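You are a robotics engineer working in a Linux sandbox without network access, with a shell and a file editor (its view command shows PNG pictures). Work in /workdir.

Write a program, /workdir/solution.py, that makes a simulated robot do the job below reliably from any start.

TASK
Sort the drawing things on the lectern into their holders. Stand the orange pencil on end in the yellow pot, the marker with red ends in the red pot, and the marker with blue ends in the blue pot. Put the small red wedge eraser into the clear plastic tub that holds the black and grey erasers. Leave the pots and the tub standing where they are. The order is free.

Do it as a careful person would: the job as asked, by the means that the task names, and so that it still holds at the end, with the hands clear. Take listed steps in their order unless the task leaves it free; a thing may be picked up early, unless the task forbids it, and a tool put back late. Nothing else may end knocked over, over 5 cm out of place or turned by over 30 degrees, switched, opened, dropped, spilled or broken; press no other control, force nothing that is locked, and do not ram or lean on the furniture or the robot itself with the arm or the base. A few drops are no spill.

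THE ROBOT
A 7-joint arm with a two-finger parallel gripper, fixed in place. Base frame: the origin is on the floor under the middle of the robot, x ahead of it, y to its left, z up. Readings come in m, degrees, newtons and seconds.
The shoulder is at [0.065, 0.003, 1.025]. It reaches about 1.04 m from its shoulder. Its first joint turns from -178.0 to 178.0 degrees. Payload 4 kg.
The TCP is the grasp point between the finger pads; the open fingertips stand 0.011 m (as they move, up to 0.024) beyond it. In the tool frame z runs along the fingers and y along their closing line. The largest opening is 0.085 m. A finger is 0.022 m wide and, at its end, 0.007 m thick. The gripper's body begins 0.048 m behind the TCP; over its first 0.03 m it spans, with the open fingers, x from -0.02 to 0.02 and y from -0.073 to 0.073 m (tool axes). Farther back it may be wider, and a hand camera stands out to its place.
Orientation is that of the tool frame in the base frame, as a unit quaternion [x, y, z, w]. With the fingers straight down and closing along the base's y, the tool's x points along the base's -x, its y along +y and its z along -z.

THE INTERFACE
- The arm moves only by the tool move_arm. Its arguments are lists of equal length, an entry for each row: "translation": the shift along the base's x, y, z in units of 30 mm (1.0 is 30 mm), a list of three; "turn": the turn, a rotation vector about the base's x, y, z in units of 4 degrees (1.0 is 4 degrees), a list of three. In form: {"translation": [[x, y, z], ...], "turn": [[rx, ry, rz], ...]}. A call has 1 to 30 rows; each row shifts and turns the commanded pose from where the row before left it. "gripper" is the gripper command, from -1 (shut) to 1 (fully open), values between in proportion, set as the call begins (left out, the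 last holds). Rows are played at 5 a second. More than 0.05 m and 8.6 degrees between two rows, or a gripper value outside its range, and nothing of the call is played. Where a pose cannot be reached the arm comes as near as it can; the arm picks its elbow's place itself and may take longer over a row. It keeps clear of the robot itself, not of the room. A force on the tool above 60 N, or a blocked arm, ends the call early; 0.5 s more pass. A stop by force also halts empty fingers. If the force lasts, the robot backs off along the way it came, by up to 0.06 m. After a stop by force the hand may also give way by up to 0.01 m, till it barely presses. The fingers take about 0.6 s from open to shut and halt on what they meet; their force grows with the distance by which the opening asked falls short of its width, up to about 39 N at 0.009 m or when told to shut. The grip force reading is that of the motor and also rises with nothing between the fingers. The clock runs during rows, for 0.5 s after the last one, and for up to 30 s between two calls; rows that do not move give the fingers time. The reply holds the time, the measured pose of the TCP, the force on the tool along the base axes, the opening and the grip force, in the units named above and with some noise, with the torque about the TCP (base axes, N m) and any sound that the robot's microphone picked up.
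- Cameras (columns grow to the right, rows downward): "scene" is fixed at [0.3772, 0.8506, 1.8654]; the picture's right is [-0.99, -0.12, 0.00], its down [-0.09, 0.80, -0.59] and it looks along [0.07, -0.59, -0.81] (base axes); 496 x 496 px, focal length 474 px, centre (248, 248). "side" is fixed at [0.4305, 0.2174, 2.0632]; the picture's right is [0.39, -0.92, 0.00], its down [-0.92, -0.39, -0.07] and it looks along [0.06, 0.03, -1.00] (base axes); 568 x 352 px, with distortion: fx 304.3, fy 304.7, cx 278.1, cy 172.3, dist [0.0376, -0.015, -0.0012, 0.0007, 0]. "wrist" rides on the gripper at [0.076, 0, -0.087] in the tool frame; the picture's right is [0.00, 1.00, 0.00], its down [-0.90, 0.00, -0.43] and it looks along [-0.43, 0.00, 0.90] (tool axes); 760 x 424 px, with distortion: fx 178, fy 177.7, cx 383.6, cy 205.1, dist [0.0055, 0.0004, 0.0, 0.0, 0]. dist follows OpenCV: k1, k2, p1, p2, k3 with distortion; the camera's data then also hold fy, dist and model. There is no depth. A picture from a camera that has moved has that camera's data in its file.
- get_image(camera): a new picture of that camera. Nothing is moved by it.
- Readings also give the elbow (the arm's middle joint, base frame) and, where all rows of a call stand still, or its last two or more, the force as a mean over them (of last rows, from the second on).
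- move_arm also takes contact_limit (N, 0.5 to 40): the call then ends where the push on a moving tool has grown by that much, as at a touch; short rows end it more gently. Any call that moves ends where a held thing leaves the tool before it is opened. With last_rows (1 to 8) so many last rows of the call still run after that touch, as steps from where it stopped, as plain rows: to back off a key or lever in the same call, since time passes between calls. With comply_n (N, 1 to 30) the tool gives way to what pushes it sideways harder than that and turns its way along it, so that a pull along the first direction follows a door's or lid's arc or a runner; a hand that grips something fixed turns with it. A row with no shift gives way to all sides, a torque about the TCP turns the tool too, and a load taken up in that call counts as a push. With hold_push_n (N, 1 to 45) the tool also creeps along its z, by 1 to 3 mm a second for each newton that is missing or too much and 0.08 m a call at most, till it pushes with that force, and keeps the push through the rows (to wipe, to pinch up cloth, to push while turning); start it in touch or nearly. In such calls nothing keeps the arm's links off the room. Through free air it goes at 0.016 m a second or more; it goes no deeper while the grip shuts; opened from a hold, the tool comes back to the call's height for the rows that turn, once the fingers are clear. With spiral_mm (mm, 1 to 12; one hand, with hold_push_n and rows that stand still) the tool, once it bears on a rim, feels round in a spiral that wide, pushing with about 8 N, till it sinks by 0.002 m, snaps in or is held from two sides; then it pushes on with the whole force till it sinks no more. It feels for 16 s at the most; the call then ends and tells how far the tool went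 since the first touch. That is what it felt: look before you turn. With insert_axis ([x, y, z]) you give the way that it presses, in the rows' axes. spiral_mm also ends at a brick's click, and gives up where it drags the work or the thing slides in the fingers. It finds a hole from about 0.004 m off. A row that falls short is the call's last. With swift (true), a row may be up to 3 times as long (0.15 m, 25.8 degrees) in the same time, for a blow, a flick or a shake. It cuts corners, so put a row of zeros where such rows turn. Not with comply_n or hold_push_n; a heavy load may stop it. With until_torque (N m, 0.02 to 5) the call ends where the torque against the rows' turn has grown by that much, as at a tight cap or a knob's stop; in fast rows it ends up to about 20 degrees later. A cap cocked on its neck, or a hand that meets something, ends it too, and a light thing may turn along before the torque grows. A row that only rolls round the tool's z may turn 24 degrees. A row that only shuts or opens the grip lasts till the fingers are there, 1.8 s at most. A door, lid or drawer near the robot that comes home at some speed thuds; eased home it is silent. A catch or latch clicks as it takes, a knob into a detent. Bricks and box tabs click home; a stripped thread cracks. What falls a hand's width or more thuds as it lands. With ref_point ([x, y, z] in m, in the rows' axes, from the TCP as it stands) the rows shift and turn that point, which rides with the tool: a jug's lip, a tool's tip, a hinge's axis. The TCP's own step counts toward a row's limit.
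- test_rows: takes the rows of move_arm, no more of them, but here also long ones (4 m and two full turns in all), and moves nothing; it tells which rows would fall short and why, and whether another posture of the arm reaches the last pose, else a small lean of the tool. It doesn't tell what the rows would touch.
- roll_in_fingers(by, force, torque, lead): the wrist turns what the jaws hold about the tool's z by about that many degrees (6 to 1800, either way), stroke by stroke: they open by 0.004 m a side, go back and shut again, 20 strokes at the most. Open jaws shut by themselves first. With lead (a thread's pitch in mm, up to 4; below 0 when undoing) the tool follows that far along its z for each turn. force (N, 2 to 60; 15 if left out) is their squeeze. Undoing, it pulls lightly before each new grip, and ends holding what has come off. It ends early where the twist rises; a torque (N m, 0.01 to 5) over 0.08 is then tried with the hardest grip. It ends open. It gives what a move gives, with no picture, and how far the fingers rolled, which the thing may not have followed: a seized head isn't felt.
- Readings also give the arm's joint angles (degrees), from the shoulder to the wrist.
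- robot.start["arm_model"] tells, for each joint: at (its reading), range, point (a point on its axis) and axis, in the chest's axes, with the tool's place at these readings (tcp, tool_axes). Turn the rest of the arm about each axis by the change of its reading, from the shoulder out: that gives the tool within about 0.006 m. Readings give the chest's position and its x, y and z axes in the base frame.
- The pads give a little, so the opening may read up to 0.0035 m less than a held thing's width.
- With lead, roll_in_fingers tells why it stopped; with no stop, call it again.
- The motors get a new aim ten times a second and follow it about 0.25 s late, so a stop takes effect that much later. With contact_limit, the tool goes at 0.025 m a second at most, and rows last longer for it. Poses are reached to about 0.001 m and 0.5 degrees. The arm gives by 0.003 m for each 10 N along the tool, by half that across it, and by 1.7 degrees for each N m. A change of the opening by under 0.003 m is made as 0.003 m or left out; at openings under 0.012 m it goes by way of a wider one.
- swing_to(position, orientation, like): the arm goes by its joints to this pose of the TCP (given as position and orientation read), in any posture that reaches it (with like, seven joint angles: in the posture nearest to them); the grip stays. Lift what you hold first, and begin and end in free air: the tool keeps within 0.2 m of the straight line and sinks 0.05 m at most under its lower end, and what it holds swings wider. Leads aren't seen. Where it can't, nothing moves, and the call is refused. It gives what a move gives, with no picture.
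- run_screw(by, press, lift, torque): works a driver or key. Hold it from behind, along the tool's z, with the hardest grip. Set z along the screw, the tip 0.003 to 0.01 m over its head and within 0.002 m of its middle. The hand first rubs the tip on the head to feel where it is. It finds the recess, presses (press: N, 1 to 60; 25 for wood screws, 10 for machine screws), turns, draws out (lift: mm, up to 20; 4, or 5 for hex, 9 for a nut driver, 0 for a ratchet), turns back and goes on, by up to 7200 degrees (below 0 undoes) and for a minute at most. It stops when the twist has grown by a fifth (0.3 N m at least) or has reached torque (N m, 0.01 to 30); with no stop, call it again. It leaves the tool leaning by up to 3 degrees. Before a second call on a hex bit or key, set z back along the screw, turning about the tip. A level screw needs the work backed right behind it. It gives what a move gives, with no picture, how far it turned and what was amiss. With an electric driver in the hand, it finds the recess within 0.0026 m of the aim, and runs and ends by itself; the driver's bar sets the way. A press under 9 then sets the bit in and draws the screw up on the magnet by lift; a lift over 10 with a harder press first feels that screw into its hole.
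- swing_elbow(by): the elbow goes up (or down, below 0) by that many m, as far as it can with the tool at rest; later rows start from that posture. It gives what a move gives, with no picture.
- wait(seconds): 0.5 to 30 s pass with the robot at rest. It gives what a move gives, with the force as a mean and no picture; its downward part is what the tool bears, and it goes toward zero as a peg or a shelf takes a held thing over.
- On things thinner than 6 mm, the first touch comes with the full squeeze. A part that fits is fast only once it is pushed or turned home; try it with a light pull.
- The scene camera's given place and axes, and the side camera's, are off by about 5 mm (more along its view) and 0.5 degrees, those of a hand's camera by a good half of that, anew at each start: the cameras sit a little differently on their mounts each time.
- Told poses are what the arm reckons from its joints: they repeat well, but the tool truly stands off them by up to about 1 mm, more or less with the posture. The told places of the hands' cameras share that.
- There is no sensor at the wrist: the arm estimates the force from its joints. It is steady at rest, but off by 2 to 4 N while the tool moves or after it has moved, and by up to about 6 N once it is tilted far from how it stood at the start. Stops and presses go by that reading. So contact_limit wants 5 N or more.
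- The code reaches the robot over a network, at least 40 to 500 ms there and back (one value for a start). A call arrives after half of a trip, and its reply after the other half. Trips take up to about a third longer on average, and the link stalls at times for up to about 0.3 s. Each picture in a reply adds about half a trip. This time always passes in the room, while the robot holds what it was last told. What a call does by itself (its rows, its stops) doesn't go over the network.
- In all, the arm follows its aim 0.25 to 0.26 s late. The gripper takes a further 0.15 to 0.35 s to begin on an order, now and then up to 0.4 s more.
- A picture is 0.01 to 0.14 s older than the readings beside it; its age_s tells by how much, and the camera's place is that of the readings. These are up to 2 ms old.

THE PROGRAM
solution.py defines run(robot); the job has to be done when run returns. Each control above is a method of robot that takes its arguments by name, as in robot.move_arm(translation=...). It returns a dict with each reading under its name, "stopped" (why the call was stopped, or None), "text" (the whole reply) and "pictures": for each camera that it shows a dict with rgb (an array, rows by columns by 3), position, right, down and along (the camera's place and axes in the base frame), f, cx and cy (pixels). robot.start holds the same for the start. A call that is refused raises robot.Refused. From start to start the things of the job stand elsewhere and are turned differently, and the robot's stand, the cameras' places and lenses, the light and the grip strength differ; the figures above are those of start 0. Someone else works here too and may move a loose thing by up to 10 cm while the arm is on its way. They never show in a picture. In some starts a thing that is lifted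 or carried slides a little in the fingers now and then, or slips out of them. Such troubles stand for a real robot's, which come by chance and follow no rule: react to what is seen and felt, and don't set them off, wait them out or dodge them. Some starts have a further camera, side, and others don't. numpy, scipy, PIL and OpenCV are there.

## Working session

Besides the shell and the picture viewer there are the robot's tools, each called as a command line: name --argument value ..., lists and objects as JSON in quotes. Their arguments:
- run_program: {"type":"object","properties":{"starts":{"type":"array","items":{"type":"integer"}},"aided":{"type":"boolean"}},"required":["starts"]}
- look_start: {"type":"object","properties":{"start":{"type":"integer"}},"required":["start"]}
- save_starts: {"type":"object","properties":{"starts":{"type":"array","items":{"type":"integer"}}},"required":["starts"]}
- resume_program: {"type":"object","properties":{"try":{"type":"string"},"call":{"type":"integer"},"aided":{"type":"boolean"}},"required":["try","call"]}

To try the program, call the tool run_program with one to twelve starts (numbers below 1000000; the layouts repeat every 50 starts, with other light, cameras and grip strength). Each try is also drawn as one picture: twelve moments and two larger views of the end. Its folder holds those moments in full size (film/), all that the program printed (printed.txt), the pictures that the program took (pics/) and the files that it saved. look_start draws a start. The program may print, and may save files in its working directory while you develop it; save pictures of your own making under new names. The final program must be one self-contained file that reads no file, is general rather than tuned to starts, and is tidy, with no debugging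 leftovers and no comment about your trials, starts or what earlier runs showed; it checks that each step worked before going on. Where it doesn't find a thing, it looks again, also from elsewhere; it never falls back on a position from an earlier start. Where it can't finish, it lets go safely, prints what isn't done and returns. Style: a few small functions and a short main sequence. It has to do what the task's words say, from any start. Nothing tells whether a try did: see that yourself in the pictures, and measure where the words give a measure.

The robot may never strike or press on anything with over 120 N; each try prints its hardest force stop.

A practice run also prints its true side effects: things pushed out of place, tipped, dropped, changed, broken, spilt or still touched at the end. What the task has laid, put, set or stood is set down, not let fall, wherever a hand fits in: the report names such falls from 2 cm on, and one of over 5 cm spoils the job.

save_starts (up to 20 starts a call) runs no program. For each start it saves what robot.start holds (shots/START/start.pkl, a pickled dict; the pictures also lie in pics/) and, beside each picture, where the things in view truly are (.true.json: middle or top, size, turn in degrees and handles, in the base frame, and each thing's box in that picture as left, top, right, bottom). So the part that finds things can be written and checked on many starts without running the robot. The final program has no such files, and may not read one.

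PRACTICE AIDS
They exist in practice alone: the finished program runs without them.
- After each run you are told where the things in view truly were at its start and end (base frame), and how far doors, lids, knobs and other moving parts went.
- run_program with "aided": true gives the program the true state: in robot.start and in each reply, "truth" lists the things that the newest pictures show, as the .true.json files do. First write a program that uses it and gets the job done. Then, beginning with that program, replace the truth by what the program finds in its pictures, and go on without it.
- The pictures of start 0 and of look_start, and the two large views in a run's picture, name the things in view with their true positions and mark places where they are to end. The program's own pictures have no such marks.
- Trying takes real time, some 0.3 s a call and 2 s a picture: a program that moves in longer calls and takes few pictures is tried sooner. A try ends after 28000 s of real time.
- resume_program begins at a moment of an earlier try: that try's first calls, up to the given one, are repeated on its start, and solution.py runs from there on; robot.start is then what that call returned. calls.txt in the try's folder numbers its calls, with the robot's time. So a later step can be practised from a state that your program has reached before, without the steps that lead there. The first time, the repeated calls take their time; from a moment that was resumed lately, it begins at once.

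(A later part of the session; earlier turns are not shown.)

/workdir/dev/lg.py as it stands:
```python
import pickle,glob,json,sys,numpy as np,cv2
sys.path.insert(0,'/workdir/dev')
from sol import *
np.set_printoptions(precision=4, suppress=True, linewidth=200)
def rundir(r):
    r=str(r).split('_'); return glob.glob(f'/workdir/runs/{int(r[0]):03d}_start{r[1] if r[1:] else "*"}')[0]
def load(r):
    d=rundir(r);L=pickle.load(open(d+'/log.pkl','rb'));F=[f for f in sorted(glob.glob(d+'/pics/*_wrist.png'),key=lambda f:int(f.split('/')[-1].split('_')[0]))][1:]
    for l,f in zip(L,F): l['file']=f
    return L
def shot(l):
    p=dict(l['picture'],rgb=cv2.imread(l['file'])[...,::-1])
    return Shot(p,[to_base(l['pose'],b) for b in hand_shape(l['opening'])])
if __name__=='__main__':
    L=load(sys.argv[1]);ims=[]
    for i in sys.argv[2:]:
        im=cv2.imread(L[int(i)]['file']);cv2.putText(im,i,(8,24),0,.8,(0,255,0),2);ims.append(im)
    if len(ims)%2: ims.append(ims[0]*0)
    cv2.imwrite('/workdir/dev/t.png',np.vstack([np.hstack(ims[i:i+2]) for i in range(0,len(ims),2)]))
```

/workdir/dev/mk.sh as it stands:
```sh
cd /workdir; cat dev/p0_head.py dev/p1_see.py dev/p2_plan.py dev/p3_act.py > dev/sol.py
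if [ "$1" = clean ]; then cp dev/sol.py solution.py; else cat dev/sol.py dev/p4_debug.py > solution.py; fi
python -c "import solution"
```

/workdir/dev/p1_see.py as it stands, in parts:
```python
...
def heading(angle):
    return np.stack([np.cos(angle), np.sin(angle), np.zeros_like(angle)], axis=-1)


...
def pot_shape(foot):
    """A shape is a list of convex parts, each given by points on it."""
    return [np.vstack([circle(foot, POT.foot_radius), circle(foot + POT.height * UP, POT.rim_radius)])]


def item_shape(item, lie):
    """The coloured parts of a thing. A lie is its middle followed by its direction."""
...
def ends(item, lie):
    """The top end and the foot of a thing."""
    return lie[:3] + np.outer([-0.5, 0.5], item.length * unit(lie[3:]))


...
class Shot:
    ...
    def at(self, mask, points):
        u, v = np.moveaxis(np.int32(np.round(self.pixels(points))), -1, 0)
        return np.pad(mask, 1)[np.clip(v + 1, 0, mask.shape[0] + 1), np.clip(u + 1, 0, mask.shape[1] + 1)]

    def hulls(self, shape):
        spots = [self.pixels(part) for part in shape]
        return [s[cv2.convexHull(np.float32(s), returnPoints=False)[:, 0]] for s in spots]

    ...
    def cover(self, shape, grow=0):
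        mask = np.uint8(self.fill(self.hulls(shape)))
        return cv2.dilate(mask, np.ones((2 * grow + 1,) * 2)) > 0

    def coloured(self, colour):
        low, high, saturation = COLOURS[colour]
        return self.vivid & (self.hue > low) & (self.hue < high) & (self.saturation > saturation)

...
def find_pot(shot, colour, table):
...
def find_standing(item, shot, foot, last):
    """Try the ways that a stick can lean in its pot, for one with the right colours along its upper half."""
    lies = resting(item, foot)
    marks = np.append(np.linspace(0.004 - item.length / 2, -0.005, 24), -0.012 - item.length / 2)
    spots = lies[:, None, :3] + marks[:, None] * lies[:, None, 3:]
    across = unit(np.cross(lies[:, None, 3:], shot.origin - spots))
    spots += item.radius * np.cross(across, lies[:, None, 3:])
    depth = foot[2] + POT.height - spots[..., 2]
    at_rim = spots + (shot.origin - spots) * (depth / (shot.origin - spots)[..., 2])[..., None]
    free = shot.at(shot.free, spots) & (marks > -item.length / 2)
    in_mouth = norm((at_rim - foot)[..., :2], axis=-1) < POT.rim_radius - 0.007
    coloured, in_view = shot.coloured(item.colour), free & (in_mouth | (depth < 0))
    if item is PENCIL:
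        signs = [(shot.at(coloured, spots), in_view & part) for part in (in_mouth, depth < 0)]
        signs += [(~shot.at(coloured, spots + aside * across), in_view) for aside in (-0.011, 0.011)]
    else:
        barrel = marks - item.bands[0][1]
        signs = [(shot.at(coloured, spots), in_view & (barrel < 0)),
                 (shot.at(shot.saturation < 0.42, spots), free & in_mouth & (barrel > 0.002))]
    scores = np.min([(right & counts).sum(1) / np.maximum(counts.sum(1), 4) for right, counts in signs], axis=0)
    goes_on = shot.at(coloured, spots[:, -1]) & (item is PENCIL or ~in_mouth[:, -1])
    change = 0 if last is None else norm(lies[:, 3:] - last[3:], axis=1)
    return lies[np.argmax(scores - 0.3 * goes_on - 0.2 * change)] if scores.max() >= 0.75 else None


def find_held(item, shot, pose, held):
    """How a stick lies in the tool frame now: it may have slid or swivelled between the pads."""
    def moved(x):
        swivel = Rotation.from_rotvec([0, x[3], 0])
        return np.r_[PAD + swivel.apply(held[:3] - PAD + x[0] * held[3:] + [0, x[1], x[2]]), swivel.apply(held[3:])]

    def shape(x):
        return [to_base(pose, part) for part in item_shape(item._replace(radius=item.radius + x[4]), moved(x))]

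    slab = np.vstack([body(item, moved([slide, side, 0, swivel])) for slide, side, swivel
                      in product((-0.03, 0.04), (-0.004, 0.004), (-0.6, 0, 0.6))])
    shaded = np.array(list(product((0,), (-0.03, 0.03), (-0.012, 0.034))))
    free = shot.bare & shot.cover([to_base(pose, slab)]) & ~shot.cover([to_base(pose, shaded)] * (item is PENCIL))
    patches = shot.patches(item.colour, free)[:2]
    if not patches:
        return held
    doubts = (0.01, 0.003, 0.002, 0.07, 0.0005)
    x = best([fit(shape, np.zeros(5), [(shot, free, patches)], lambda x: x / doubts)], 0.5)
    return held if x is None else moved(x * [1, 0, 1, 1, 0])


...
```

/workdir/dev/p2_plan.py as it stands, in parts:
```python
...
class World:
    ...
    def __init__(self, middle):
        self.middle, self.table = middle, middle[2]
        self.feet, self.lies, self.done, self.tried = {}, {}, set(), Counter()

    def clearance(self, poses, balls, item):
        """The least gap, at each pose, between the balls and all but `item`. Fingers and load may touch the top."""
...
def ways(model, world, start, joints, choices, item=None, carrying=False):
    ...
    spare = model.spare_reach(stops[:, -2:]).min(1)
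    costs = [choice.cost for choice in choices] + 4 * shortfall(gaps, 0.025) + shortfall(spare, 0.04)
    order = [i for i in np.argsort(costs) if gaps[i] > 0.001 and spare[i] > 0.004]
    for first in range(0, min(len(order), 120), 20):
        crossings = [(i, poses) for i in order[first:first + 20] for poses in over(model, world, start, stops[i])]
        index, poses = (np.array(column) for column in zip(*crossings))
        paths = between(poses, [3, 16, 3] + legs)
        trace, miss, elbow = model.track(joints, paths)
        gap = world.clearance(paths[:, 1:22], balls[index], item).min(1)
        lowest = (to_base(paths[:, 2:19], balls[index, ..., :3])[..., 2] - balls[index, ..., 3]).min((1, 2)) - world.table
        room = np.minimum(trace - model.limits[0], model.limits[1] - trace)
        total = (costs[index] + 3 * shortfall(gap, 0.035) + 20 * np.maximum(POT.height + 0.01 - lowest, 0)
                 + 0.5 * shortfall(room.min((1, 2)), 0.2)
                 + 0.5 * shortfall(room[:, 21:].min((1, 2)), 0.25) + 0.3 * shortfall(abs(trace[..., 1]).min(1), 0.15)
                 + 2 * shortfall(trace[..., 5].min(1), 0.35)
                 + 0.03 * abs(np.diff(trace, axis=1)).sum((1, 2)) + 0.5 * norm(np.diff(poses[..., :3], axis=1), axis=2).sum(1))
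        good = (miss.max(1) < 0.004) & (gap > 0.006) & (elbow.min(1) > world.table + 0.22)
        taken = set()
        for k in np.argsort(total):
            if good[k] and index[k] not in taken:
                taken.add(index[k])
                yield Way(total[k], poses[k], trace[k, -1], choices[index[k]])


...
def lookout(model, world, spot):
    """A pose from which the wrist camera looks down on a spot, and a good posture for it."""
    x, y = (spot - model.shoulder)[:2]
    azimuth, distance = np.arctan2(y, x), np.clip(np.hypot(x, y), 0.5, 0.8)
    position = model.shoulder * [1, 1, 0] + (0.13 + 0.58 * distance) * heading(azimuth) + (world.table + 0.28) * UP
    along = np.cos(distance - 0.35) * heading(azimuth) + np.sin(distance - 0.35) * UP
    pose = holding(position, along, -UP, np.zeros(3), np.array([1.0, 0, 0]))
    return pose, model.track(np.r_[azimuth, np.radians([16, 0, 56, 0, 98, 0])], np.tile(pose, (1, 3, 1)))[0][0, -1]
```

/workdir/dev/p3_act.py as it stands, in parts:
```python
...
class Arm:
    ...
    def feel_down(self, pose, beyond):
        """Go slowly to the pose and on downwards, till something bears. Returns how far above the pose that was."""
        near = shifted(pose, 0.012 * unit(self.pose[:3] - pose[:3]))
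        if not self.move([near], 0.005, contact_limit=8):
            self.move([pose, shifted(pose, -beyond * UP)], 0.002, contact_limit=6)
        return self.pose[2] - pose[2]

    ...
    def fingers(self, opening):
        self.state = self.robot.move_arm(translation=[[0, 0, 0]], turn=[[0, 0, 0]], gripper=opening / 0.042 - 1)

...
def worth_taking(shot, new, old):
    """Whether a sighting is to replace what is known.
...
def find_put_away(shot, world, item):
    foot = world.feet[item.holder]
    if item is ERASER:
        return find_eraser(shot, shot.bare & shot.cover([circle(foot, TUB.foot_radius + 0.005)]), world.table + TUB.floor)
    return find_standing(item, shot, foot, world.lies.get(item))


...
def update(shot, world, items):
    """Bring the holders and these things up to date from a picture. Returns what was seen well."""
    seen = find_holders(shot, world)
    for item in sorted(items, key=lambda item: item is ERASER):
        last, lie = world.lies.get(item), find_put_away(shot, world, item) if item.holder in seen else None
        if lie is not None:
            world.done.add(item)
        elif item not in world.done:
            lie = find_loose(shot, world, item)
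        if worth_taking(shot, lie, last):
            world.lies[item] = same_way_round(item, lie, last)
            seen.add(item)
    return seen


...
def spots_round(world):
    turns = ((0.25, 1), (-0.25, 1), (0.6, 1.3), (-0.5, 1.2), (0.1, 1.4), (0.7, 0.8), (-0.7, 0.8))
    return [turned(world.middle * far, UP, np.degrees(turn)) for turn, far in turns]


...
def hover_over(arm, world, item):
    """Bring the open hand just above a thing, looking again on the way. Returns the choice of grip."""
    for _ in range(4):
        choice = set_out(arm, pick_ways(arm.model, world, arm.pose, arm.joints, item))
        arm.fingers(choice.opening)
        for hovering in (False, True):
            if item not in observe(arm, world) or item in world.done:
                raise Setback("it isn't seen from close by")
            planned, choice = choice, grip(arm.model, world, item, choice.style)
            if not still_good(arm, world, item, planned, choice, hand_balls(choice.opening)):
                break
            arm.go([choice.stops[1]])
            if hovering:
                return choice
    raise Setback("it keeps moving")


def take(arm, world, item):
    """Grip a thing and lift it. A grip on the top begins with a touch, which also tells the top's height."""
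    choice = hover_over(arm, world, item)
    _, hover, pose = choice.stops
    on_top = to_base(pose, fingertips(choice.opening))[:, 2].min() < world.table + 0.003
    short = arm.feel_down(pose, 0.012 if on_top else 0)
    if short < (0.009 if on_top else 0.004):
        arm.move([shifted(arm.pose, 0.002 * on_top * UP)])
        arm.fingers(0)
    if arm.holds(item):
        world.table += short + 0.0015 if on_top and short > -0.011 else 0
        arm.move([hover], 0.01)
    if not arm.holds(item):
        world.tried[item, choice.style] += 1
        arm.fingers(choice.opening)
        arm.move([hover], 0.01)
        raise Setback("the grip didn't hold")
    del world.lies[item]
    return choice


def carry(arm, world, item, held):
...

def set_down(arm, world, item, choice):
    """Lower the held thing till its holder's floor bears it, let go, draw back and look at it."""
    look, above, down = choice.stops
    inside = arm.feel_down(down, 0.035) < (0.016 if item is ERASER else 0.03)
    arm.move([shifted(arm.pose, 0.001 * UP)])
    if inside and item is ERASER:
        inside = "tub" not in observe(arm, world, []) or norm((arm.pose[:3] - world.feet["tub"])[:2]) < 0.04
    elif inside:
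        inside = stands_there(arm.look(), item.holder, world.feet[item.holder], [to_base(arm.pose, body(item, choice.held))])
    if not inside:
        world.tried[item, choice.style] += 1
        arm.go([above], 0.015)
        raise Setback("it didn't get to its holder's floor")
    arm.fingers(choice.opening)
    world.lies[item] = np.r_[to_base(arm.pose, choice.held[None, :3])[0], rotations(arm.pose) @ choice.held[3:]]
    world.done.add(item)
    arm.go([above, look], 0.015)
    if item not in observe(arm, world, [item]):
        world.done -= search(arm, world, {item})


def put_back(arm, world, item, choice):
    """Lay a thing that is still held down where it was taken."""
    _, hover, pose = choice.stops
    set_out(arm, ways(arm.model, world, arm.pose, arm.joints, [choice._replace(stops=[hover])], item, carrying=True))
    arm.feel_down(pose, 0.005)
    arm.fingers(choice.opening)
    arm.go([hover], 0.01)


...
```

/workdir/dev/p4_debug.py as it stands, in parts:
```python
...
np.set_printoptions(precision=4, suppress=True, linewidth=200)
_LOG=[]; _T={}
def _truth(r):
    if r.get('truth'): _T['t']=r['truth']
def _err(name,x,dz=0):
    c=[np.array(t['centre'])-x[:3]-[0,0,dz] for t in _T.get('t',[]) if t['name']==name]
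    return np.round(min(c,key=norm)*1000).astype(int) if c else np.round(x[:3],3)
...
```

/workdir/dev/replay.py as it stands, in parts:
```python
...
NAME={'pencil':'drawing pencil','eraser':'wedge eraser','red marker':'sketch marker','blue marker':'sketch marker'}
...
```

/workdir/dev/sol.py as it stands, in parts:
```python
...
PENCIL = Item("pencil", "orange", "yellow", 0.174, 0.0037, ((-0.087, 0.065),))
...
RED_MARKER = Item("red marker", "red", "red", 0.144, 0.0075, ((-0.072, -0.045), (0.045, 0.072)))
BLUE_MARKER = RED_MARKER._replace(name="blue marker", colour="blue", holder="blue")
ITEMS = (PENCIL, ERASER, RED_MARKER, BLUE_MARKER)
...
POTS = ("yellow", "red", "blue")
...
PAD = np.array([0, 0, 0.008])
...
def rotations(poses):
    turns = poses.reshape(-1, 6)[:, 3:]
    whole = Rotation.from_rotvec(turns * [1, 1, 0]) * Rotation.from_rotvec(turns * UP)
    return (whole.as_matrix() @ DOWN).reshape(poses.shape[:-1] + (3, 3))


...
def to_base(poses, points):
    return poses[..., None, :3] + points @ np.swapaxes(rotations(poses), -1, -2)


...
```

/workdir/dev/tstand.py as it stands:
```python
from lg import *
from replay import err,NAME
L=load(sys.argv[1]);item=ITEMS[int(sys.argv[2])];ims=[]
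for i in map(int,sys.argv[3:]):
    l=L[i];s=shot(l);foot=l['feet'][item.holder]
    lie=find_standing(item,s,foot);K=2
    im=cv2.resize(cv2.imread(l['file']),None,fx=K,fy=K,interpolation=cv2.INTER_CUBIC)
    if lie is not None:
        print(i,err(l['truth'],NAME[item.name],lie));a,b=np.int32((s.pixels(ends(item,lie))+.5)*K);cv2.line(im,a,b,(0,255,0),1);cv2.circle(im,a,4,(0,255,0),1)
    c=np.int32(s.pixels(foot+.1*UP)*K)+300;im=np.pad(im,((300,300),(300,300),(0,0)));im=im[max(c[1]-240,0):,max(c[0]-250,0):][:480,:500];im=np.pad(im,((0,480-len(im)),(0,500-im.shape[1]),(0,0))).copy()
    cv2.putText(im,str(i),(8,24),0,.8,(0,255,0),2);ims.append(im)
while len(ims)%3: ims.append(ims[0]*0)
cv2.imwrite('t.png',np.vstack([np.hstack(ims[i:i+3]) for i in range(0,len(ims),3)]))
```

```bash
cd /workdir/runs; sed -n '/== red marker/,/== blue/p' 007_start5/printed.txt | cut -c1-200; cd ../dev; python tstand.py 7_1 2 2 29 27; cp t.png t2.png; python lg.py 7_5 0 1 2 3
```

```text
== red marker
  pic14 z0.9437 tub[ 5 -7  1] yel[ 1 -5  1] red[1 1 1] blu[1 2 1] PEN*[-2 -6  0] ERA*[ 5 -6  1] RED[-1 -1  1]
  way True 1.08 (180, np.float64(0.039999999999999994), 70, 0, 0)
  fingers None t102 [0.3667, 0.1779, 1.0938] [1.8, 1.1, -0.7] 0.0365 [8.0, -2.4, -6.6, 103.6, -18.8, 69.7, 65.7]
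  pic15 z0.9437 red[2 0 1] RED[0 0 1]
  pic16 z0.9437 RED[ 0 -3  1]
  move None t107 [0.3676, 0.1874, 0.9839] [2.8, -0.1, 2.0] 0.0365 [9.2, 4.0, -8.0, 118.8, -22.0, 48.3, 71.6]
  move stopped in row 11: the force on the tool t110 [0.3671, 0.1895, 0.97] [1.2, -0.8, 0.9] 0.0365 [9.2, 5.4, -8.3, 120.3, -22.9, 45.7, 72.7]
  feel_down -0.0015 t110 [0.3671, 0.1895, 0.97] [1.2, -0.8, 0.9] 0.0365 [9.2, 5.4, -8.3, 120.3, -22.9, 45.7, 72.7]
  fingers None t112 [0.3671, 0.1895, 0.9721] [1.7, 0.3, -0.8] 0.0147 [9.2, 5.2, -8.3, 120.0, -22.8, 46.1, 72.6]
  way True 1.37 (330, (7, 7))
  pic17 z0.9437 yel[-2 -5  1] red[-1  3  1] blu[0 6 1]
  held [0.0332 0.     0.0337 0.9397 0.     0.342 ] -> [0.0295 0.     0.0259 0.9989 0.     0.0468] err [ 2 -2 -7]
red marker: there is no clear way
  way True 0.83 (330, (7, 7))
  pic18 z0.9437 yel[-2 -5  1] red[-1  3  1] blu[0 6 1]
  held [0.0332 0.     0.0337 0.9397 0.     0.342 ] -> [0.0294 0.     0.0266 0.9982 0.     0.0592] err [ 2 -1 -7]
  move stopped in row 9: the force on the tool  t127 [0.4724, 0.3492, 1.1514] [3.1, 2.4, 0.8] 0.0147 [64.7, 37.6, -14.7, 82.8, 80.2, 103.1, 56.4]
  feel_down 0.0966 t127 [0.4724, 0.3492, 1.1514] [3.1, 2.4, 0.8] 0.0147 [64.7, 37.6, -14.7, 82.8, 80.2, 103.1, 56.4]
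red marker: it didn't get to its holder's floor
  way True 1.06 (345, (7, 7))
  pic19 z0.9437 yel[-3 -5  1] red[-3  3  1] blu[-1  5  1]
  held [0.0332 0.     0.0337 0.9397 0.     0.342 ] -> [0.0242 0.     0.0348 0.9969 0.     0.0782] err [-8  2 -4]
red marker: there is no clear way
  way True 1.18 (180, np.float64(0.039999999999999994), 70, 0, 0)
  move None t142 [0.3674, 0.187, 0.9833] [2.9, -0.3, 1.3] 0.0147 [8.6, 4.2, -8.2, 118.8, -22.5, 48.5, 72.4]
  move stopped in row 10: the force on the tool t145 [0.3688, 0.1894, 0.9722] [1.8, -1.0, 2.0] 0.0147 [8.5, 5.3, -8.5, 120.3, -23.6, 45.7, 73.8]
  feel_down 0.0007 t145 [0.3688, 0.1894, 0.9722] [1.8, -1.0, 2.0] 0.0147 [8.5, 5.3, -8.5, 120.3, -23.6, 45.7, 73.8]
  fingers None t146 [0.3681, 0.189, 0.972] [2.8, 0.9, -0.5] 0.0365 [9.1, 5.2, -8.6, 120.1, -22.4, 45.8, 72.3]
== red marker
  pic20 z0.9437 tub[ 4 -8  1] yel[-1 -5  1] red[1 0 1] blu[1 2 1] PEN*[-3 -6  0] ERA*[ 5 -7  1] BLU[0 7 1]
  pic21 z0.9437 red[ 2 -4  1] blu[ 3 -1  1] BLU[3 2 1]
  pic22 z0.9437 tub[ 3 -6  1] red[-1  1  1] blu[-1  4  1] ERA*[ 3 -6  1]
  swing None t166 [0.1909, 0.5788, 1.2242] [3.0, 1.3, -1.1] 0.0365 [76.6, 22.0, -1.2, 51.8, 0.7, 80.5, -0.1]
  pic23 z0.9437 blu[ 8 -7  1] BLU[ 6 -2  1]
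  pic24 z0.9437 tub[-2 -4  1] yel[-5 -2  1] red[-6  4  1] blu[-5  8  1] PEN*[-9  8 -5] ERA*[ 0 -4  1]
  pic25 z0.9437 blu[-1 -3  1] BLU[-2  1  1]
  pic26 z0.9437 red[ 9 -4  1]
  pic27 z0.9437 tub[4 1 1] yel[-3  0  1] red[-2 10  1] PEN*[-10  10 -10] ERA*[ 4 -1  1] RED[-4  6  1]
  way True 1.09 (0, np.float64(0.039999999999999994), 70, 0, 0)
  fingers None t195 [0.3703, 0.1739, 1.0937] [2.5, 0.5, -0.5] 0.0365 [22.1, -2.5, 8.1, 103.7, -18.5, 69.7, 66.3]
  pic28 z0.9437 red[1 0 1] RED[-1 -4  1]
  pic29 z0.9437 RED[ 1 -3  1]
  move None t200 [0.3684, 0.1908, 0.9824] [2.1, 1.0, 1.4] 0.0365 [22.9, 4.1, 5.9, 118.9, -23.0, 48.6, 72.4]
  move stopped in row 10: the force on the tool t203 [0.3691, 0.192, 0.9702] [1.3, -1.2, 1.4] 0.0365 [22.5, 5.4, 5.7, 120.1, -24.7, 46.5, 74.4]
  feel_down -0.0013 t203 [0.3691, 0.192, 0.9702] [1.3, -1.2, 1.4] 0.0365 [22.5, 5.4, 5.7, 120.1, -24.7, 46.5, 74.4]
  fingers None t206 [0.3684, 0.1928, 0.9723] [3.0, 1.3, -0.9] 0.0147 [22.7, 5.1, 5.6, 120.1, -24.4, 46.6, 73.4]
  way True 1.37 (345, (7, 7))
  pic30 z0.9439 yel[-3 -5  1] red[-2  3  1] blu[0 5 1]
  held [ 0.0332 -0.      0.0337  0.9397  0.      0.342 ] -> [ 0.0277 -0.      0.0325  0.9913  0.      0.1315] err [ 1  0 -5]
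  move stopped in row 9: the force on the tool  t218 [0.4667, 0.3467, 1.1523] [3.5, 3.1, -0.5] 0.0147 [68.8, 25.7, -8.0, 98.4, 80.3, 84.8, 56.4]
  feel_down 0.096 t218 [0.4667, 0.3467, 1.1523] [3.5, 3.1, -0.5] 0.0147 [68.8, 25.7, -8.0, 98.4, 80.3, 84.8, 56.4]
red marker: it didn't get to its holder's floor
  way True 1.10 (105, (7, 7))
  pic31 z0.9439 red[ 1 -2  1]
  held [ 0.0332 -0.      0.0337  0.9397  0.      0.342 ] -> [ 0.0313 -0.      0.0482  0.8401  0.      0.5425] err [ 0 -2 10]
  move None t239 [0.4803, 0.3406, 1.0877] [2.4, -0.4, 2.5] 0.0147 [18.6, 28.5, 9.2, 81.8, -54.9, 82.1, -70.8]
  move stopped in row 14: the force on the tool t243 [0.4812, 0.3402, 1.0677] [1.3, -0.5, 4.8] 0.0147 [18.4, 29.1, 8.8, 84.8, -55.7, 79.3, -67.7]
  feel_down -0.0086 t243 [0.4812, 0.3402, 1.0677] [1.3, -0.5, 4.8] 0.0147 [18.4, 29.1, 8.8, 84.8, -55.7, 79.3, -67.7]
  pic32 stands 13206 0.8738452218688475
  fingers None t245 [0.4811, 0.3401, 1.0689] [1.7, 0.5, 3.1] 0.0296 [18.4, 29.1, 8.8, 84.7, -55.7, 79.4, -67.8]
  pic33 z0.9439
  pic34 z0.9439 tub[ 5 -8  1] yel[ 0 -6  1] red[ 1 -1  1] blu[2 2 1] PEN*[ 17 -38  -2] ERA*[ 5 -7  1] RED*[-5 -9 -2] BLU[0 7 1]
== blue markerTraceback (most recent call last):
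  File "/workdir/dev/tstand.py", line 6, in <module>
    lie=find_standing(item,s,foot);K=2
TypeError: find_standing() missing 1 required positional argument: 'last'
```

View /workdir/dev/t2.png

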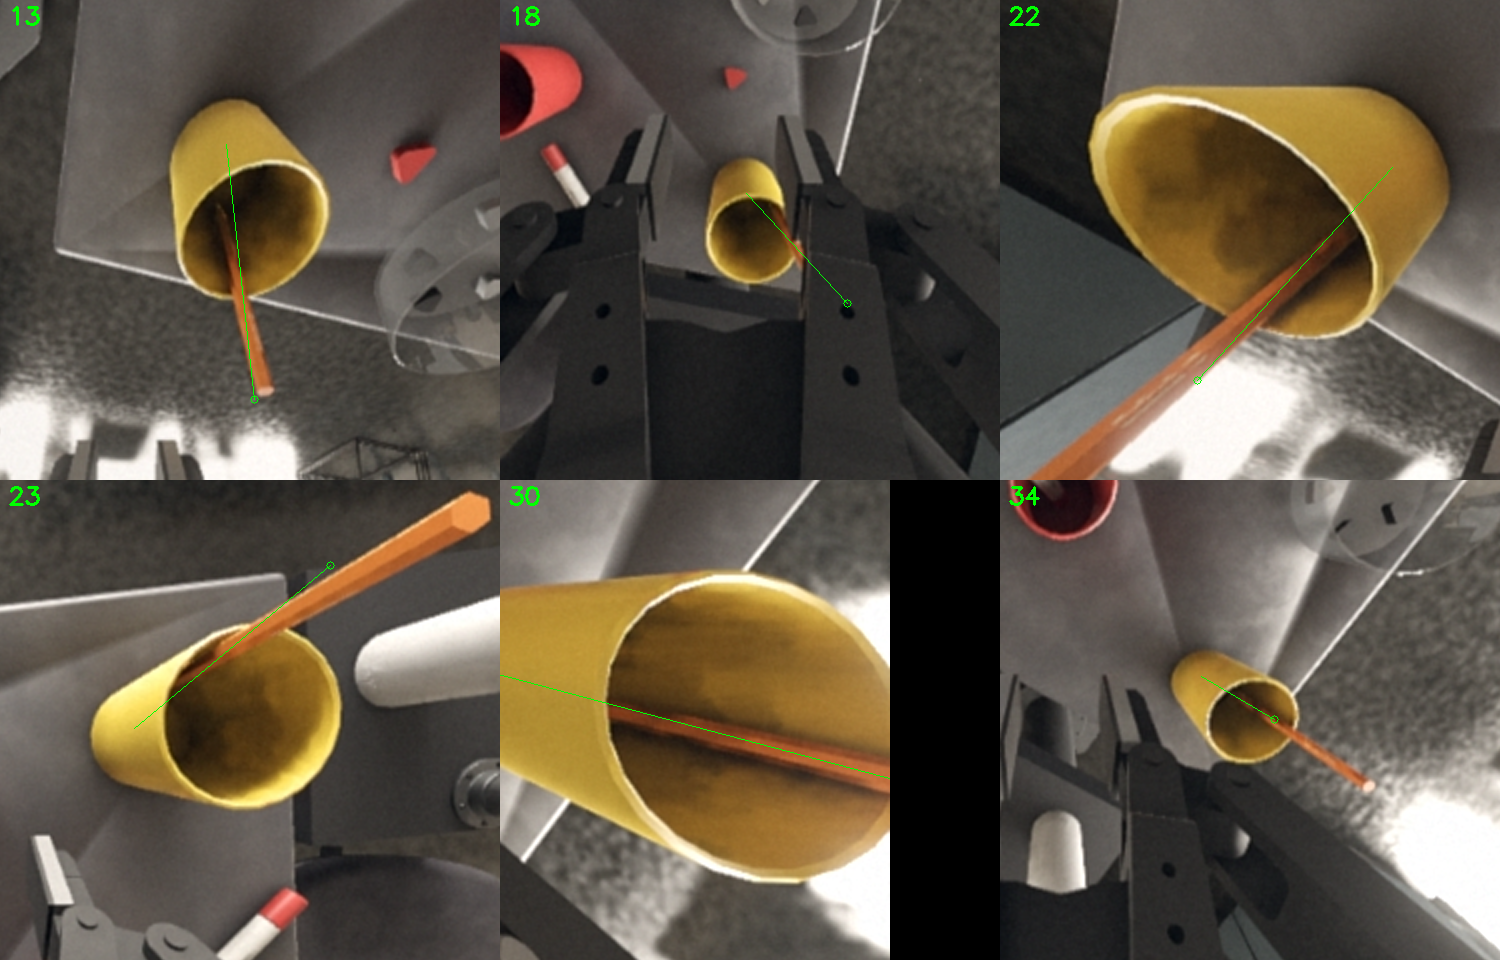

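```bash
cd /workdir/dev; sed -i 's/find_standing(item,s,foot)/find_standing(item,s,foot,None)/' tstand.py; python tstand.py 7_1 2 2 29 27; cp t.png t2.png
cat > theld.py <<'EOF'
from lg import *
ims=[]
for a in sys.argv[1:]:
    r,i=a.split(':');l=load(r)[int(i)];s=shot(l);item=[i for i in ITEMS if i.name==l['item']][0]
    im=cv2.imread(l['file']);K=3;im=cv2.resize(im,None,fx=K,fy=K,interpolation=cv2.INTER_CUBIC)
    h=find_held(item,s,l['pose'],l['held']);print(l['held'],h)
    for hh,c in((l['held'],(0,255,0)),(h,(255,255,0))):
        for o in s.hulls([to_base(l['pose'],p) for p in item_shape(item,hh)]): cv2.polylines(im,[np.int32((o+.5)*K)],True,c,1)
    m=s.coloured(item.colour)&s.free
    im2=cv2.resize(np.uint8(np.dstack([m*255,s.free*80,m*255])),None,fx=K,fy=K,interpolation=cv2.INTER_NEAREST)
    ims+=[im[200:1000,1050:1250],im2[200:1000,1090:1210]]
cv2.imwrite('t.png',np.hstack(ims))
EOF
python theld.py 7_5:17 7_5:19 7_5:31 7_5:38 7_0:31
```

```text
2 [-125  104  -69]
29 [-126  106  -66]
[0.0332 0.     0.0337 0.9397 0.     0.342 ] [0.0332 0.     0.0337 0.9397 0.     0.342 ]
[0.0332 0.     0.0337 0.9397 0.     0.342 ] [0.0332 0.     0.0337 0.9397 0.     0.342 ]
[ 0.0332 -0.      0.0337  0.9397  0.      0.342 ] [ 0.0332 -0.      0.0337  0.9397  0.      0.342 ]
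[ 0.0323 -0.0019  0.0361  0.9397  0.      0.342 ] [ 0.0284 -0.0019  0.0371  0.9212  0.      0.389 ]
[ 0.0506 -0.0017  0.026   0.9962  0.      0.0872] [ 0.0479 -0.0017  0.0208  0.9999  0.      0.0106]
```

View /workdir/dev/t2.png

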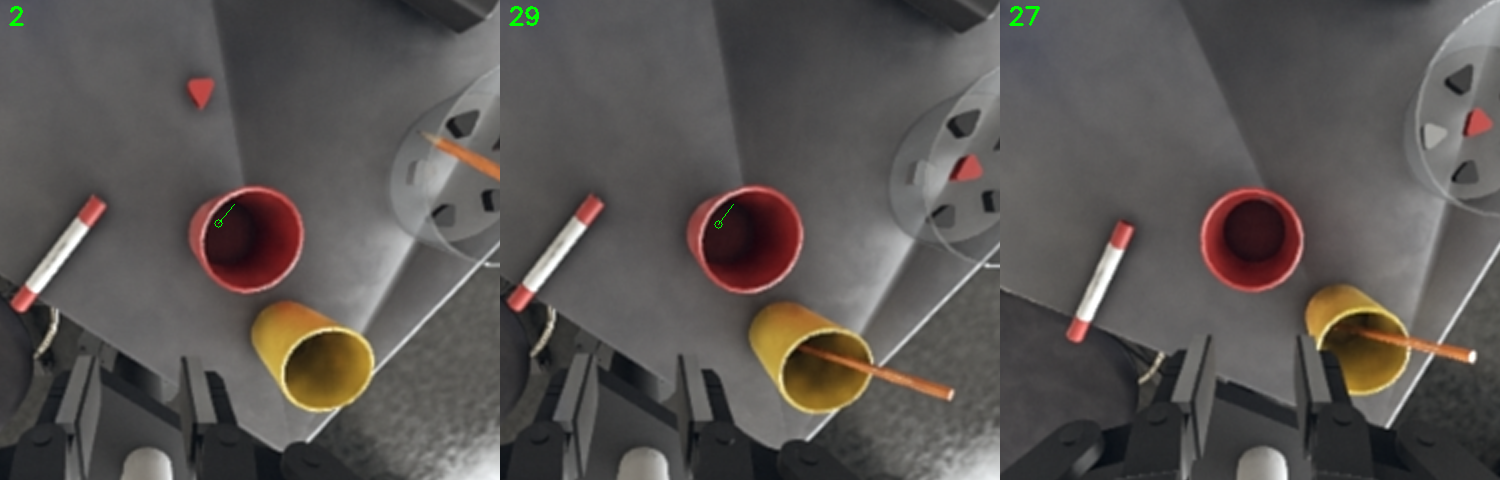

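View /workdir/dev/t.png

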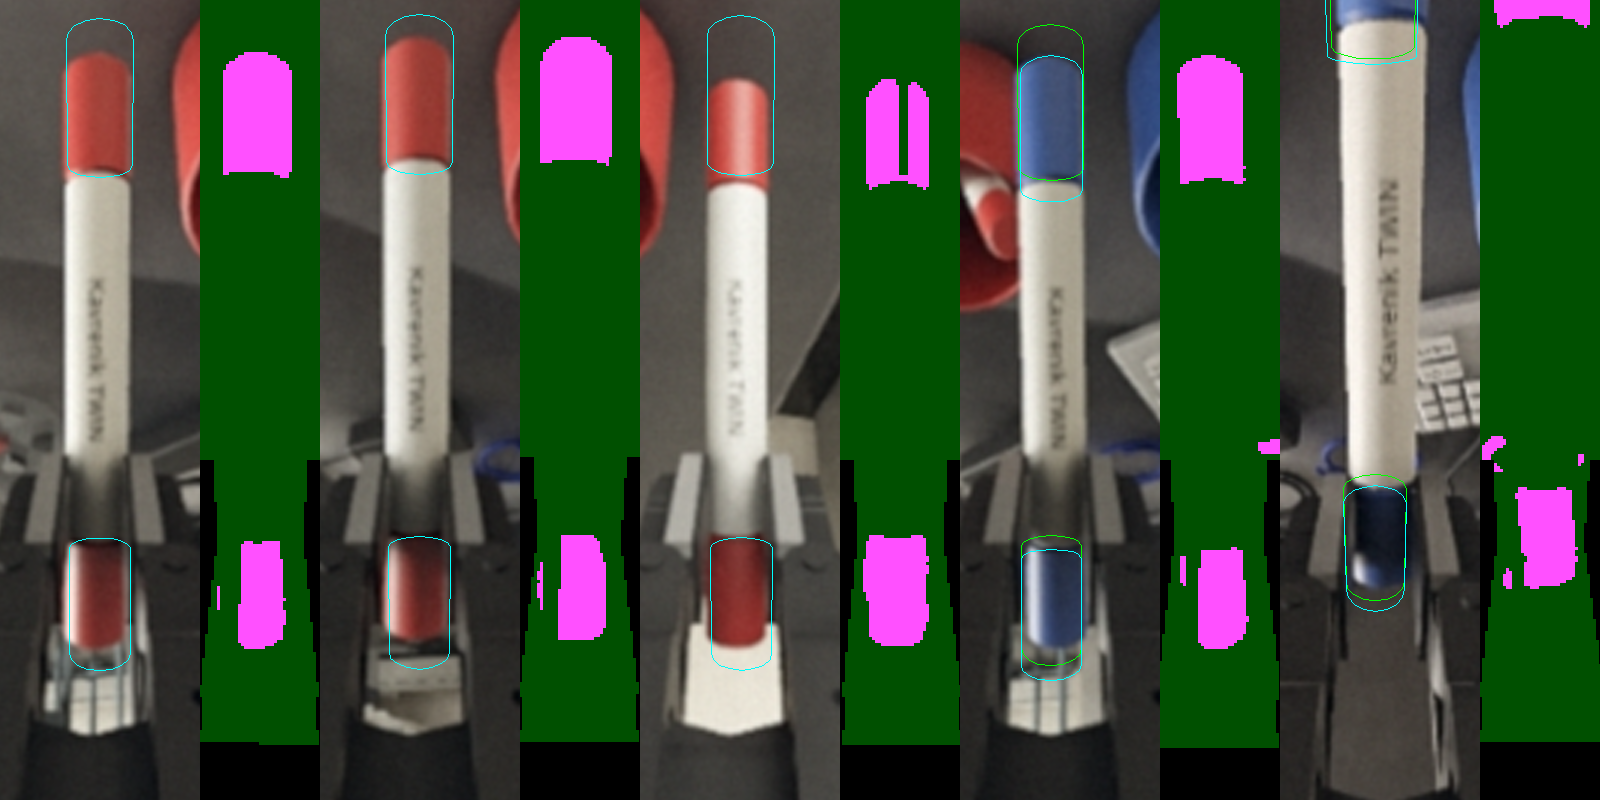

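```bash
cd /workdir; python - <<'EOF'
import glob,json,numpy as np,collections
S=collections.defaultdict(lambda:collections.defaultdict(set))
for s in range(30):
    for f in glob.glob(f'/workdir/shots/{s}/pics/*.true.json'):
        for t in json.load(open(f))['things']:
            if 'size' in t and t['name'] in('drawing pencil','sketch marker','brush pot','plastic tub','wedge eraser'): S[t['name']][tuple(t['size'])].add(s)
for k,v in S.items():
    print(k)
    for z,ss in sorted(v.items()): print('  ',z,sorted(ss))
EOF
```

```text
drawing pencil
   (0.174, 0.008, 0.007) [0, 1, 2, 3, 4, 5, 6, 7, 8, 9, 10, 11, 12, 13, 14, 15, 16, 17, 18, 19, 20, 21, 22, 23, 24, 25, 26, 27, 28, 29]
brush pot
   (0.08, 0.076, 0.1) [0, 1, 2, 3, 4, 5, 6, 7, 8, 9, 10, 11, 12, 13, 14, 15, 16, 17, 18, 19, 20, 21, 22, 23, 24, 25, 26, 27, 28, 29]
sketch marker
   (0.144, 0.015, 0.015) [0, 1, 2, 3, 4, 5, 6, 7, 8, 9, 10, 11, 12, 13, 14, 15, 16, 17, 18, 19, 20, 21, 22, 23, 24, 25, 26, 27, 28, 29]
wedge eraser
   (0.022, 0.021, 0.011) [0, 1, 2, 3, 4, 5, 6, 7, 8, 9, 10, 11, 12, 13, 14, 15, 16, 17, 18, 19, 20, 21, 22, 23, 24, 25, 26, 27, 28, 29]
plastic tub
   (0.164, 0.16, 0.069) [0, 1, 2, 3, 4, 5, 6, 7, 8, 9, 10, 11, 12, 13, 14, 15, 16, 17, 18, 19, 20, 21, 22, 23, 24, 25, 26, 27, 28, 29]
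```

```bash
cd /workdir/dev; cat > theld2.py <<'EOF'
from lg import *
from replay import NAME
def true_held(l):
    item=[i for i in ITEMS if i.name==l['item']][0];R=rotations(l['pose']);p=l['pose'][:3]
    ts=[t for t in l['truth'] or [] if t['name']==NAME[item.name] and norm(t['centre']-p)<.1]
    if not ts: return item,None
    t=ts[0];c=(t['centre']-p)@R
    dz=(np.ptp(t['foot_top_z'])-2*item.radius*np.cos(np.radians(t.get('tilt',0))))/item.length
    ds=[np.r_[np.sqrt(1-dz*dz)*heading(np.radians(t['yaw']+k))[:2],-dz]@R for k in(0,180)]
    return item,np.r_[c,max(ds,key=lambda d:d@l['held'][3:])]
def desc(h,item):
    d=h[3:];r=h[:3]-PAD;n=np.cross(d,[0,1,0])
    return f'along{r@d*1000:5.0f} off{r@n*1000:4.0f} y{r[1]*1000:3.0f} slant{np.degrees(np.arctan2(d[0],d[2])):4.0f} dy{d[1]:5.2f}'
if __name__=='__main__':
  for r in sys.argv[1:]:
    for i,l in enumerate(load(r)):
        if 'held' not in l: continue
        item,t=true_held(l);s=shot(l);s.bare=s.free&~s.cover([pot_shape(l['feet'][c])[0] for c in POTS],2)
        h=find_held(item,s,l['pose'],l['held'])
        if t is None: print(r,i,'no truth');continue
        f=lambda x:np.round((ends(item,x)[1]-ends(item,t)[1])@np.c_[np.cross(t[3:],[0,1,0]),[0,1,0],t[3:]]*1000).astype(int)
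        print(r,i,item.name[:3],'plan',desc(l['held'],item),'| true',desc(t,item),'| foot err plan',f(l['held']),'fit',f(h),'same'*(h is l['held']))
EOF
python theld2.py 7_0 7_1 7_2 7_3 7_4 7_5; python - <<'EOF'
import sys;sys.path.insert(0,'/workdir/dev')
from lg import *
for r in('7_0','7_5'):
    l=load(r)[0];print({k:v for k,v in l['picture'].items() if k in('f','fy','cx','cy','dist')},(l['picture']['position']-l['pose'][:3])@rotations(l['pose']))
EOF
```

```text
7_0 12 pen plan along   35 off   0 y  0 slant  75 dy 0.00 | true along   37 off   0 y  0 slant  74 dy-0.00 | foot err plan [-1  0 -2] fit [-8  0 -6] 
7_0 24 red plan along   52 off  13 y -0 slant  60 dy 0.00 | true along   55 off  14 y -1 slant  60 dy-0.01 | foot err plan [ 0  1 -3] fit [3 1 0] 
7_0 31 blu plan along   52 off  13 y -2 slant  85 dy 0.00 | true along   56 off  13 y -0 slant  84 dy 0.00 | foot err plan [-1 -2 -4] fit [-11  -2  -7] 
7_1 12 pen plan along   35 off  -0 y -0 slant  65 dy 0.00 | true along   34 off  -1 y  0 slant  65 dy 0.00 | foot err plan [0 0 1] fit [-11   0  -7] 
7_1 24 blu plan along   52 off  13 y -0 slant  50 dy 0.00 | true along   53 off  13 y  1 slant  46 dy 0.01 | foot err plan [-8 -1  0] fit [-12  -1   0] 
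7_2 12 pen plan along   35 off   0 y  0 slant  75 dy 0.00 | true along   31 off   0 y -1 slant  74 dy-0.00 | foot err plan [-3  1  4] fit [-3  1  4] same
7_2 28 red plan along   52 off  13 y  0 slant  50 dy 0.00 | true along   49 off  13 y -1 slant  51 dy-0.02 | foot err plan [2 2 3] fit [0 2 4] 
7_2 34 blu plan along   52 off  16 y  2 slant  40 dy 0.00 | true along   49 off  15 y  0 slant  38 dy-0.01 | foot err plan [-3  3  4] fit [-2  3  5] 
7_3 7 pen plan along   25 off   0 y  0 slant  65 dy 0.00 | true along   24 off  -2 y  0 slant  64 dy 0.00 | foot err plan [1 0 1] fit [-4  0 -2] 
7_3 19 red plan along   52 off  13 y -0 slant  50 dy 0.00 | true along   51 off  13 y  1 slant  51 dy 0.02 | foot err plan [ 2 -2  1] fit [ 2 -2  3] 
7_3 26 blu plan along   52 off  13 y  0 slant  60 dy 0.00 | true along   54 off  12 y -0 slant  57 dy 0.00 | foot err plan [-6  0 -1] fit [2 0 3] 
7_4 5 pen plan along   35 off  -0 y -0 slant  65 dy 0.00 | true along   38 off   0 y  1 slant  65 dy-0.00 | foot err plan [-1  0 -3] fit [-1  0 -5] 
7_4 17 red plan along   52 off  13 y  0 slant  70 dy 0.00 | true along   58 off  13 y  0 slant  68 dy 0.00 | foot err plan [-4 -1 -5] fit [-2 -1 -4] 
7_4 23 blu plan along   52 off  13 y -0 slant  50 dy 0.00 | true along   57 off  13 y  0 slant  46 dy-0.00 | foot err plan [-9  0 -5] fit [-9  0  0] 
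7_5 5 pen plan along   35 off   0 y  0 slant  65 dy 0.00 | true along   31 off  -9 y -0 slant  63 dy 0.00 | foot err plan [5 0 4] fit [-3  0 -2] 
7_5 17 red plan along   40 off  13 y  0 slant  70 dy 0.00 | true along   38 off  12 y -0 slant  68 dy-0.00 | foot err plan [-4  0  3] fit [-31   0  -8] 
7_5 18 red plan along   40 off  13 y  0 slant  70 dy 0.00 | true along   38 off  12 y -0 slant  68 dy 0.00 | foot err plan [-5  0  3] fit [-30   0  -8] 
7_5 19 red plan along   40 off  13 y  0 slant  70 dy 0.00 | true along   40 off  12 y -0 slant  68 dy 0.00 | foot err plan [-3  0  0] fit [-18   0 -11] 
7_5 30 red plan along   40 off  13 y -0 slant  70 dy 0.00 | true along   40 off  13 y -0 slant  62 dy 0.00 | foot err plan [-16   0   1] fit [-30   0  -8] 
7_5 31 red plan along   40 off  13 y -0 slant  70 dy 0.00 | true along   40 off  13 y  0 slant  62 dy-0.00 | foot err plan [-16   0   1] fit [14  0  7] 
7_5 38 blu plan along   40 off  15 y -2 slant  70 dy 0.00 | true along   36 off  15 y -1 slant  69 dy-0.01 | foot err plan [-1  0  4] fit [15  0  7] 
{'f': 178.0, 'cx': 383.6, 'cy': 205.1, 'fy': 177.7, 'dist': array([0.0055, 0.0004, 0.    , 0.    , 0.    ])} [ 0.0756  0.0002 -0.0859]
{'f': 178.0, 'cx': 383.6, 'cy': 205.1, 'fy': 177.7, 'dist': array([0.0055, 0.0004, 0.    , 0.    , 0.    ])} [ 0.0765  0.0004 -0.0857]
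```

```bash
cd /workdir/dev; python - <<'EOF'
s=open('p1_see.py').read()
s=s.replace('''        barrel = marks - item.bands[0][1]
''','''        barrel, white = marks - item.bands[0][1], shot.rgb.min(2)
        pale = (shot.saturation < 0.42) & (white > 1.5 * np.median(white[shot.cover(pot_shape(foot))]))
''')
s=s.replace("(shot.at(shot.saturation < 0.42, spots), free","(shot.at(pale, spots), free")
s=s.replace("doubts = (0.01, 0.003, 0.002, 0.07, 0.0005)","doubts = (0.01, 0.003, 0.006, 0.005, 0.0005)").replace("moved(x * [1, 0, 1, 1, 0])","moved(x * [1, 0, 0, 1, 0])")
open('p1_see.py','w').write(s)

s=open('p2_plan.py').read()
s=s.replace('''self.feet, self.lies, self.done, self.tried = {}, {}, set(), Counter()''','''self.feet, self.lies, self.lifted, self.done, self.tried = {}, {}, set(), set(), Counter()''')
s=s.replace("np.clip(np.hypot(x, y), 0.5, 0.8)","np.clip(np.hypot(x, y), 0.4, 0.8)")
s=s.replace('''        gap = world.clearance(paths[:, 1:22], balls[index], item).min(1)
''','''        gap = world.clearance(paths[:, 1:22], balls[index], item).min(1)
        least = np.minimum(world.clearance(start, balls[index], item)[:, 0] - 0.001, 0.006)
''').replace("(gap > 0.006)","(gap > least)")
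open('p2_plan.py','w').write(s)

s=open('p3_act.py').read()
s=s.replace('''        last, lie = world.lies.get(item), find_put_away(shot, world, item) if item.holder in seen else None
''','''        last = world.lies.get(item)
        lie = find_put_away(shot, world, item) if item in world.lifted and item.holder in seen else None
''')
s=s.replace('''    del world.lies[item]
    return choice
''','''    del world.lies[item]
    world.lifted.add(item)
    return choice
''')
s=s.replace("turns = ((0.25, 1), (-0.25, 1), (0.6, 1.3), (-0.5, 1.2), (0.1, 1.4), (0.7, 0.8), (-0.7, 0.8))","turns = ((0.25, 1), (-0.25, 1), (0, 0.7), (0.6, 1.3), (0.1, 1.4), (-0.5, 1.2), (-0.6, 0.8), (0.6, 0.8))")
s=s.replace('''    arm.fingers(choice.opening)
    world.lies[item] = np.r_[to_base(arm.pose, choice.held[None, :3])[0], rotations(arm.pose) @ choice.held[3:]]
''','''    let_go(arm, world, item, choice)
''')
s=s.replace('''    arm.feel_down(pose, 0.005)
    arm.fingers(choice.opening)
''','''    arm.feel_down(pose, 0.005)
    let_go(arm, world, item, choice)
''')
s=s.replace('''def set_down(''','''def let_go(arm, world, item, choice):
    arm.fingers(choice.opening)
    world.lies[item] = np.r_[to_base(arm.pose, choice.held[None, :3])[0], rotations(arm.pose) @ choice.held[3:]]


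def set_down(''')
open('p3_act.py','w').write(s)

s=open('p4_debug.py').read()
s=s.replace("_LOG=[]; _T={}","""_LOG=[]; _T={}
import builtins as _b
def print(*a):
    _b.print(*a,file=open('log.txt','a'))
    if not str(a[0]).startswith((' ','==')): _b.print(*a)""")
open('p4_debug.py','w').write(s)
EOF
sh mk.sh; cat > tstand2.py <<'EOF'
from lg import *
from replay import NAME
import collections
C=collections.Counter();E=collections.defaultdict(list)
for r in sys.argv[1:]:
    for i,l in enumerate(load(r)):
        if 'feet' not in l or not l['truth']: continue
        s=shot(l)
        for it in (PENCIL,RED_MARKER,BLUE_MARKER):
            f=find_pot(s,it.holder,l['table'])
            if not worth_taking(s,f,l['feet'].get(it.holder)) or not l['items']: continue
            t=[t for t in l['truth'] if t['name']==NAME[it.name] and norm((t['centre']-f)[:2])<.035 and t['centre'][2]<1.05 and t.get('tilt',0)>45]
            lie=find_standing(it,s,f,None);C[it.name,bool(t),lie is not None]+=1
            if bool(t)!=(lie is not None): E[it.name,bool(t)].append(f'{r}:{i}')
for k in sorted(C): print(k,C[k])
for k in E: print(k,*E[k])
EOF
python tstand2.py 7_0 7_1 7_2 7_3 7_4 7_5
```

```text
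('blue marker', False, False) 58
('blue marker', True, False) 4
('blue marker', True, True) 14
('pencil', False, False) 31
('pencil', True, False) 3
('pencil', True, True) 35
('red marker', False, False) 67
('red marker', True, False) 10
('red marker', True, True) 12
('blue marker', True) 7_0:36 7_1:27 7_2:38 7_2:39
('pencil', True) 7_2:17 7_2:39 7_3:11
('red marker', True) 7_2:30 7_2:37 7_2:38 7_2:39 7_2:40 7_3:25 7_4:19 7_4:20 7_4:21 7_4:26
```

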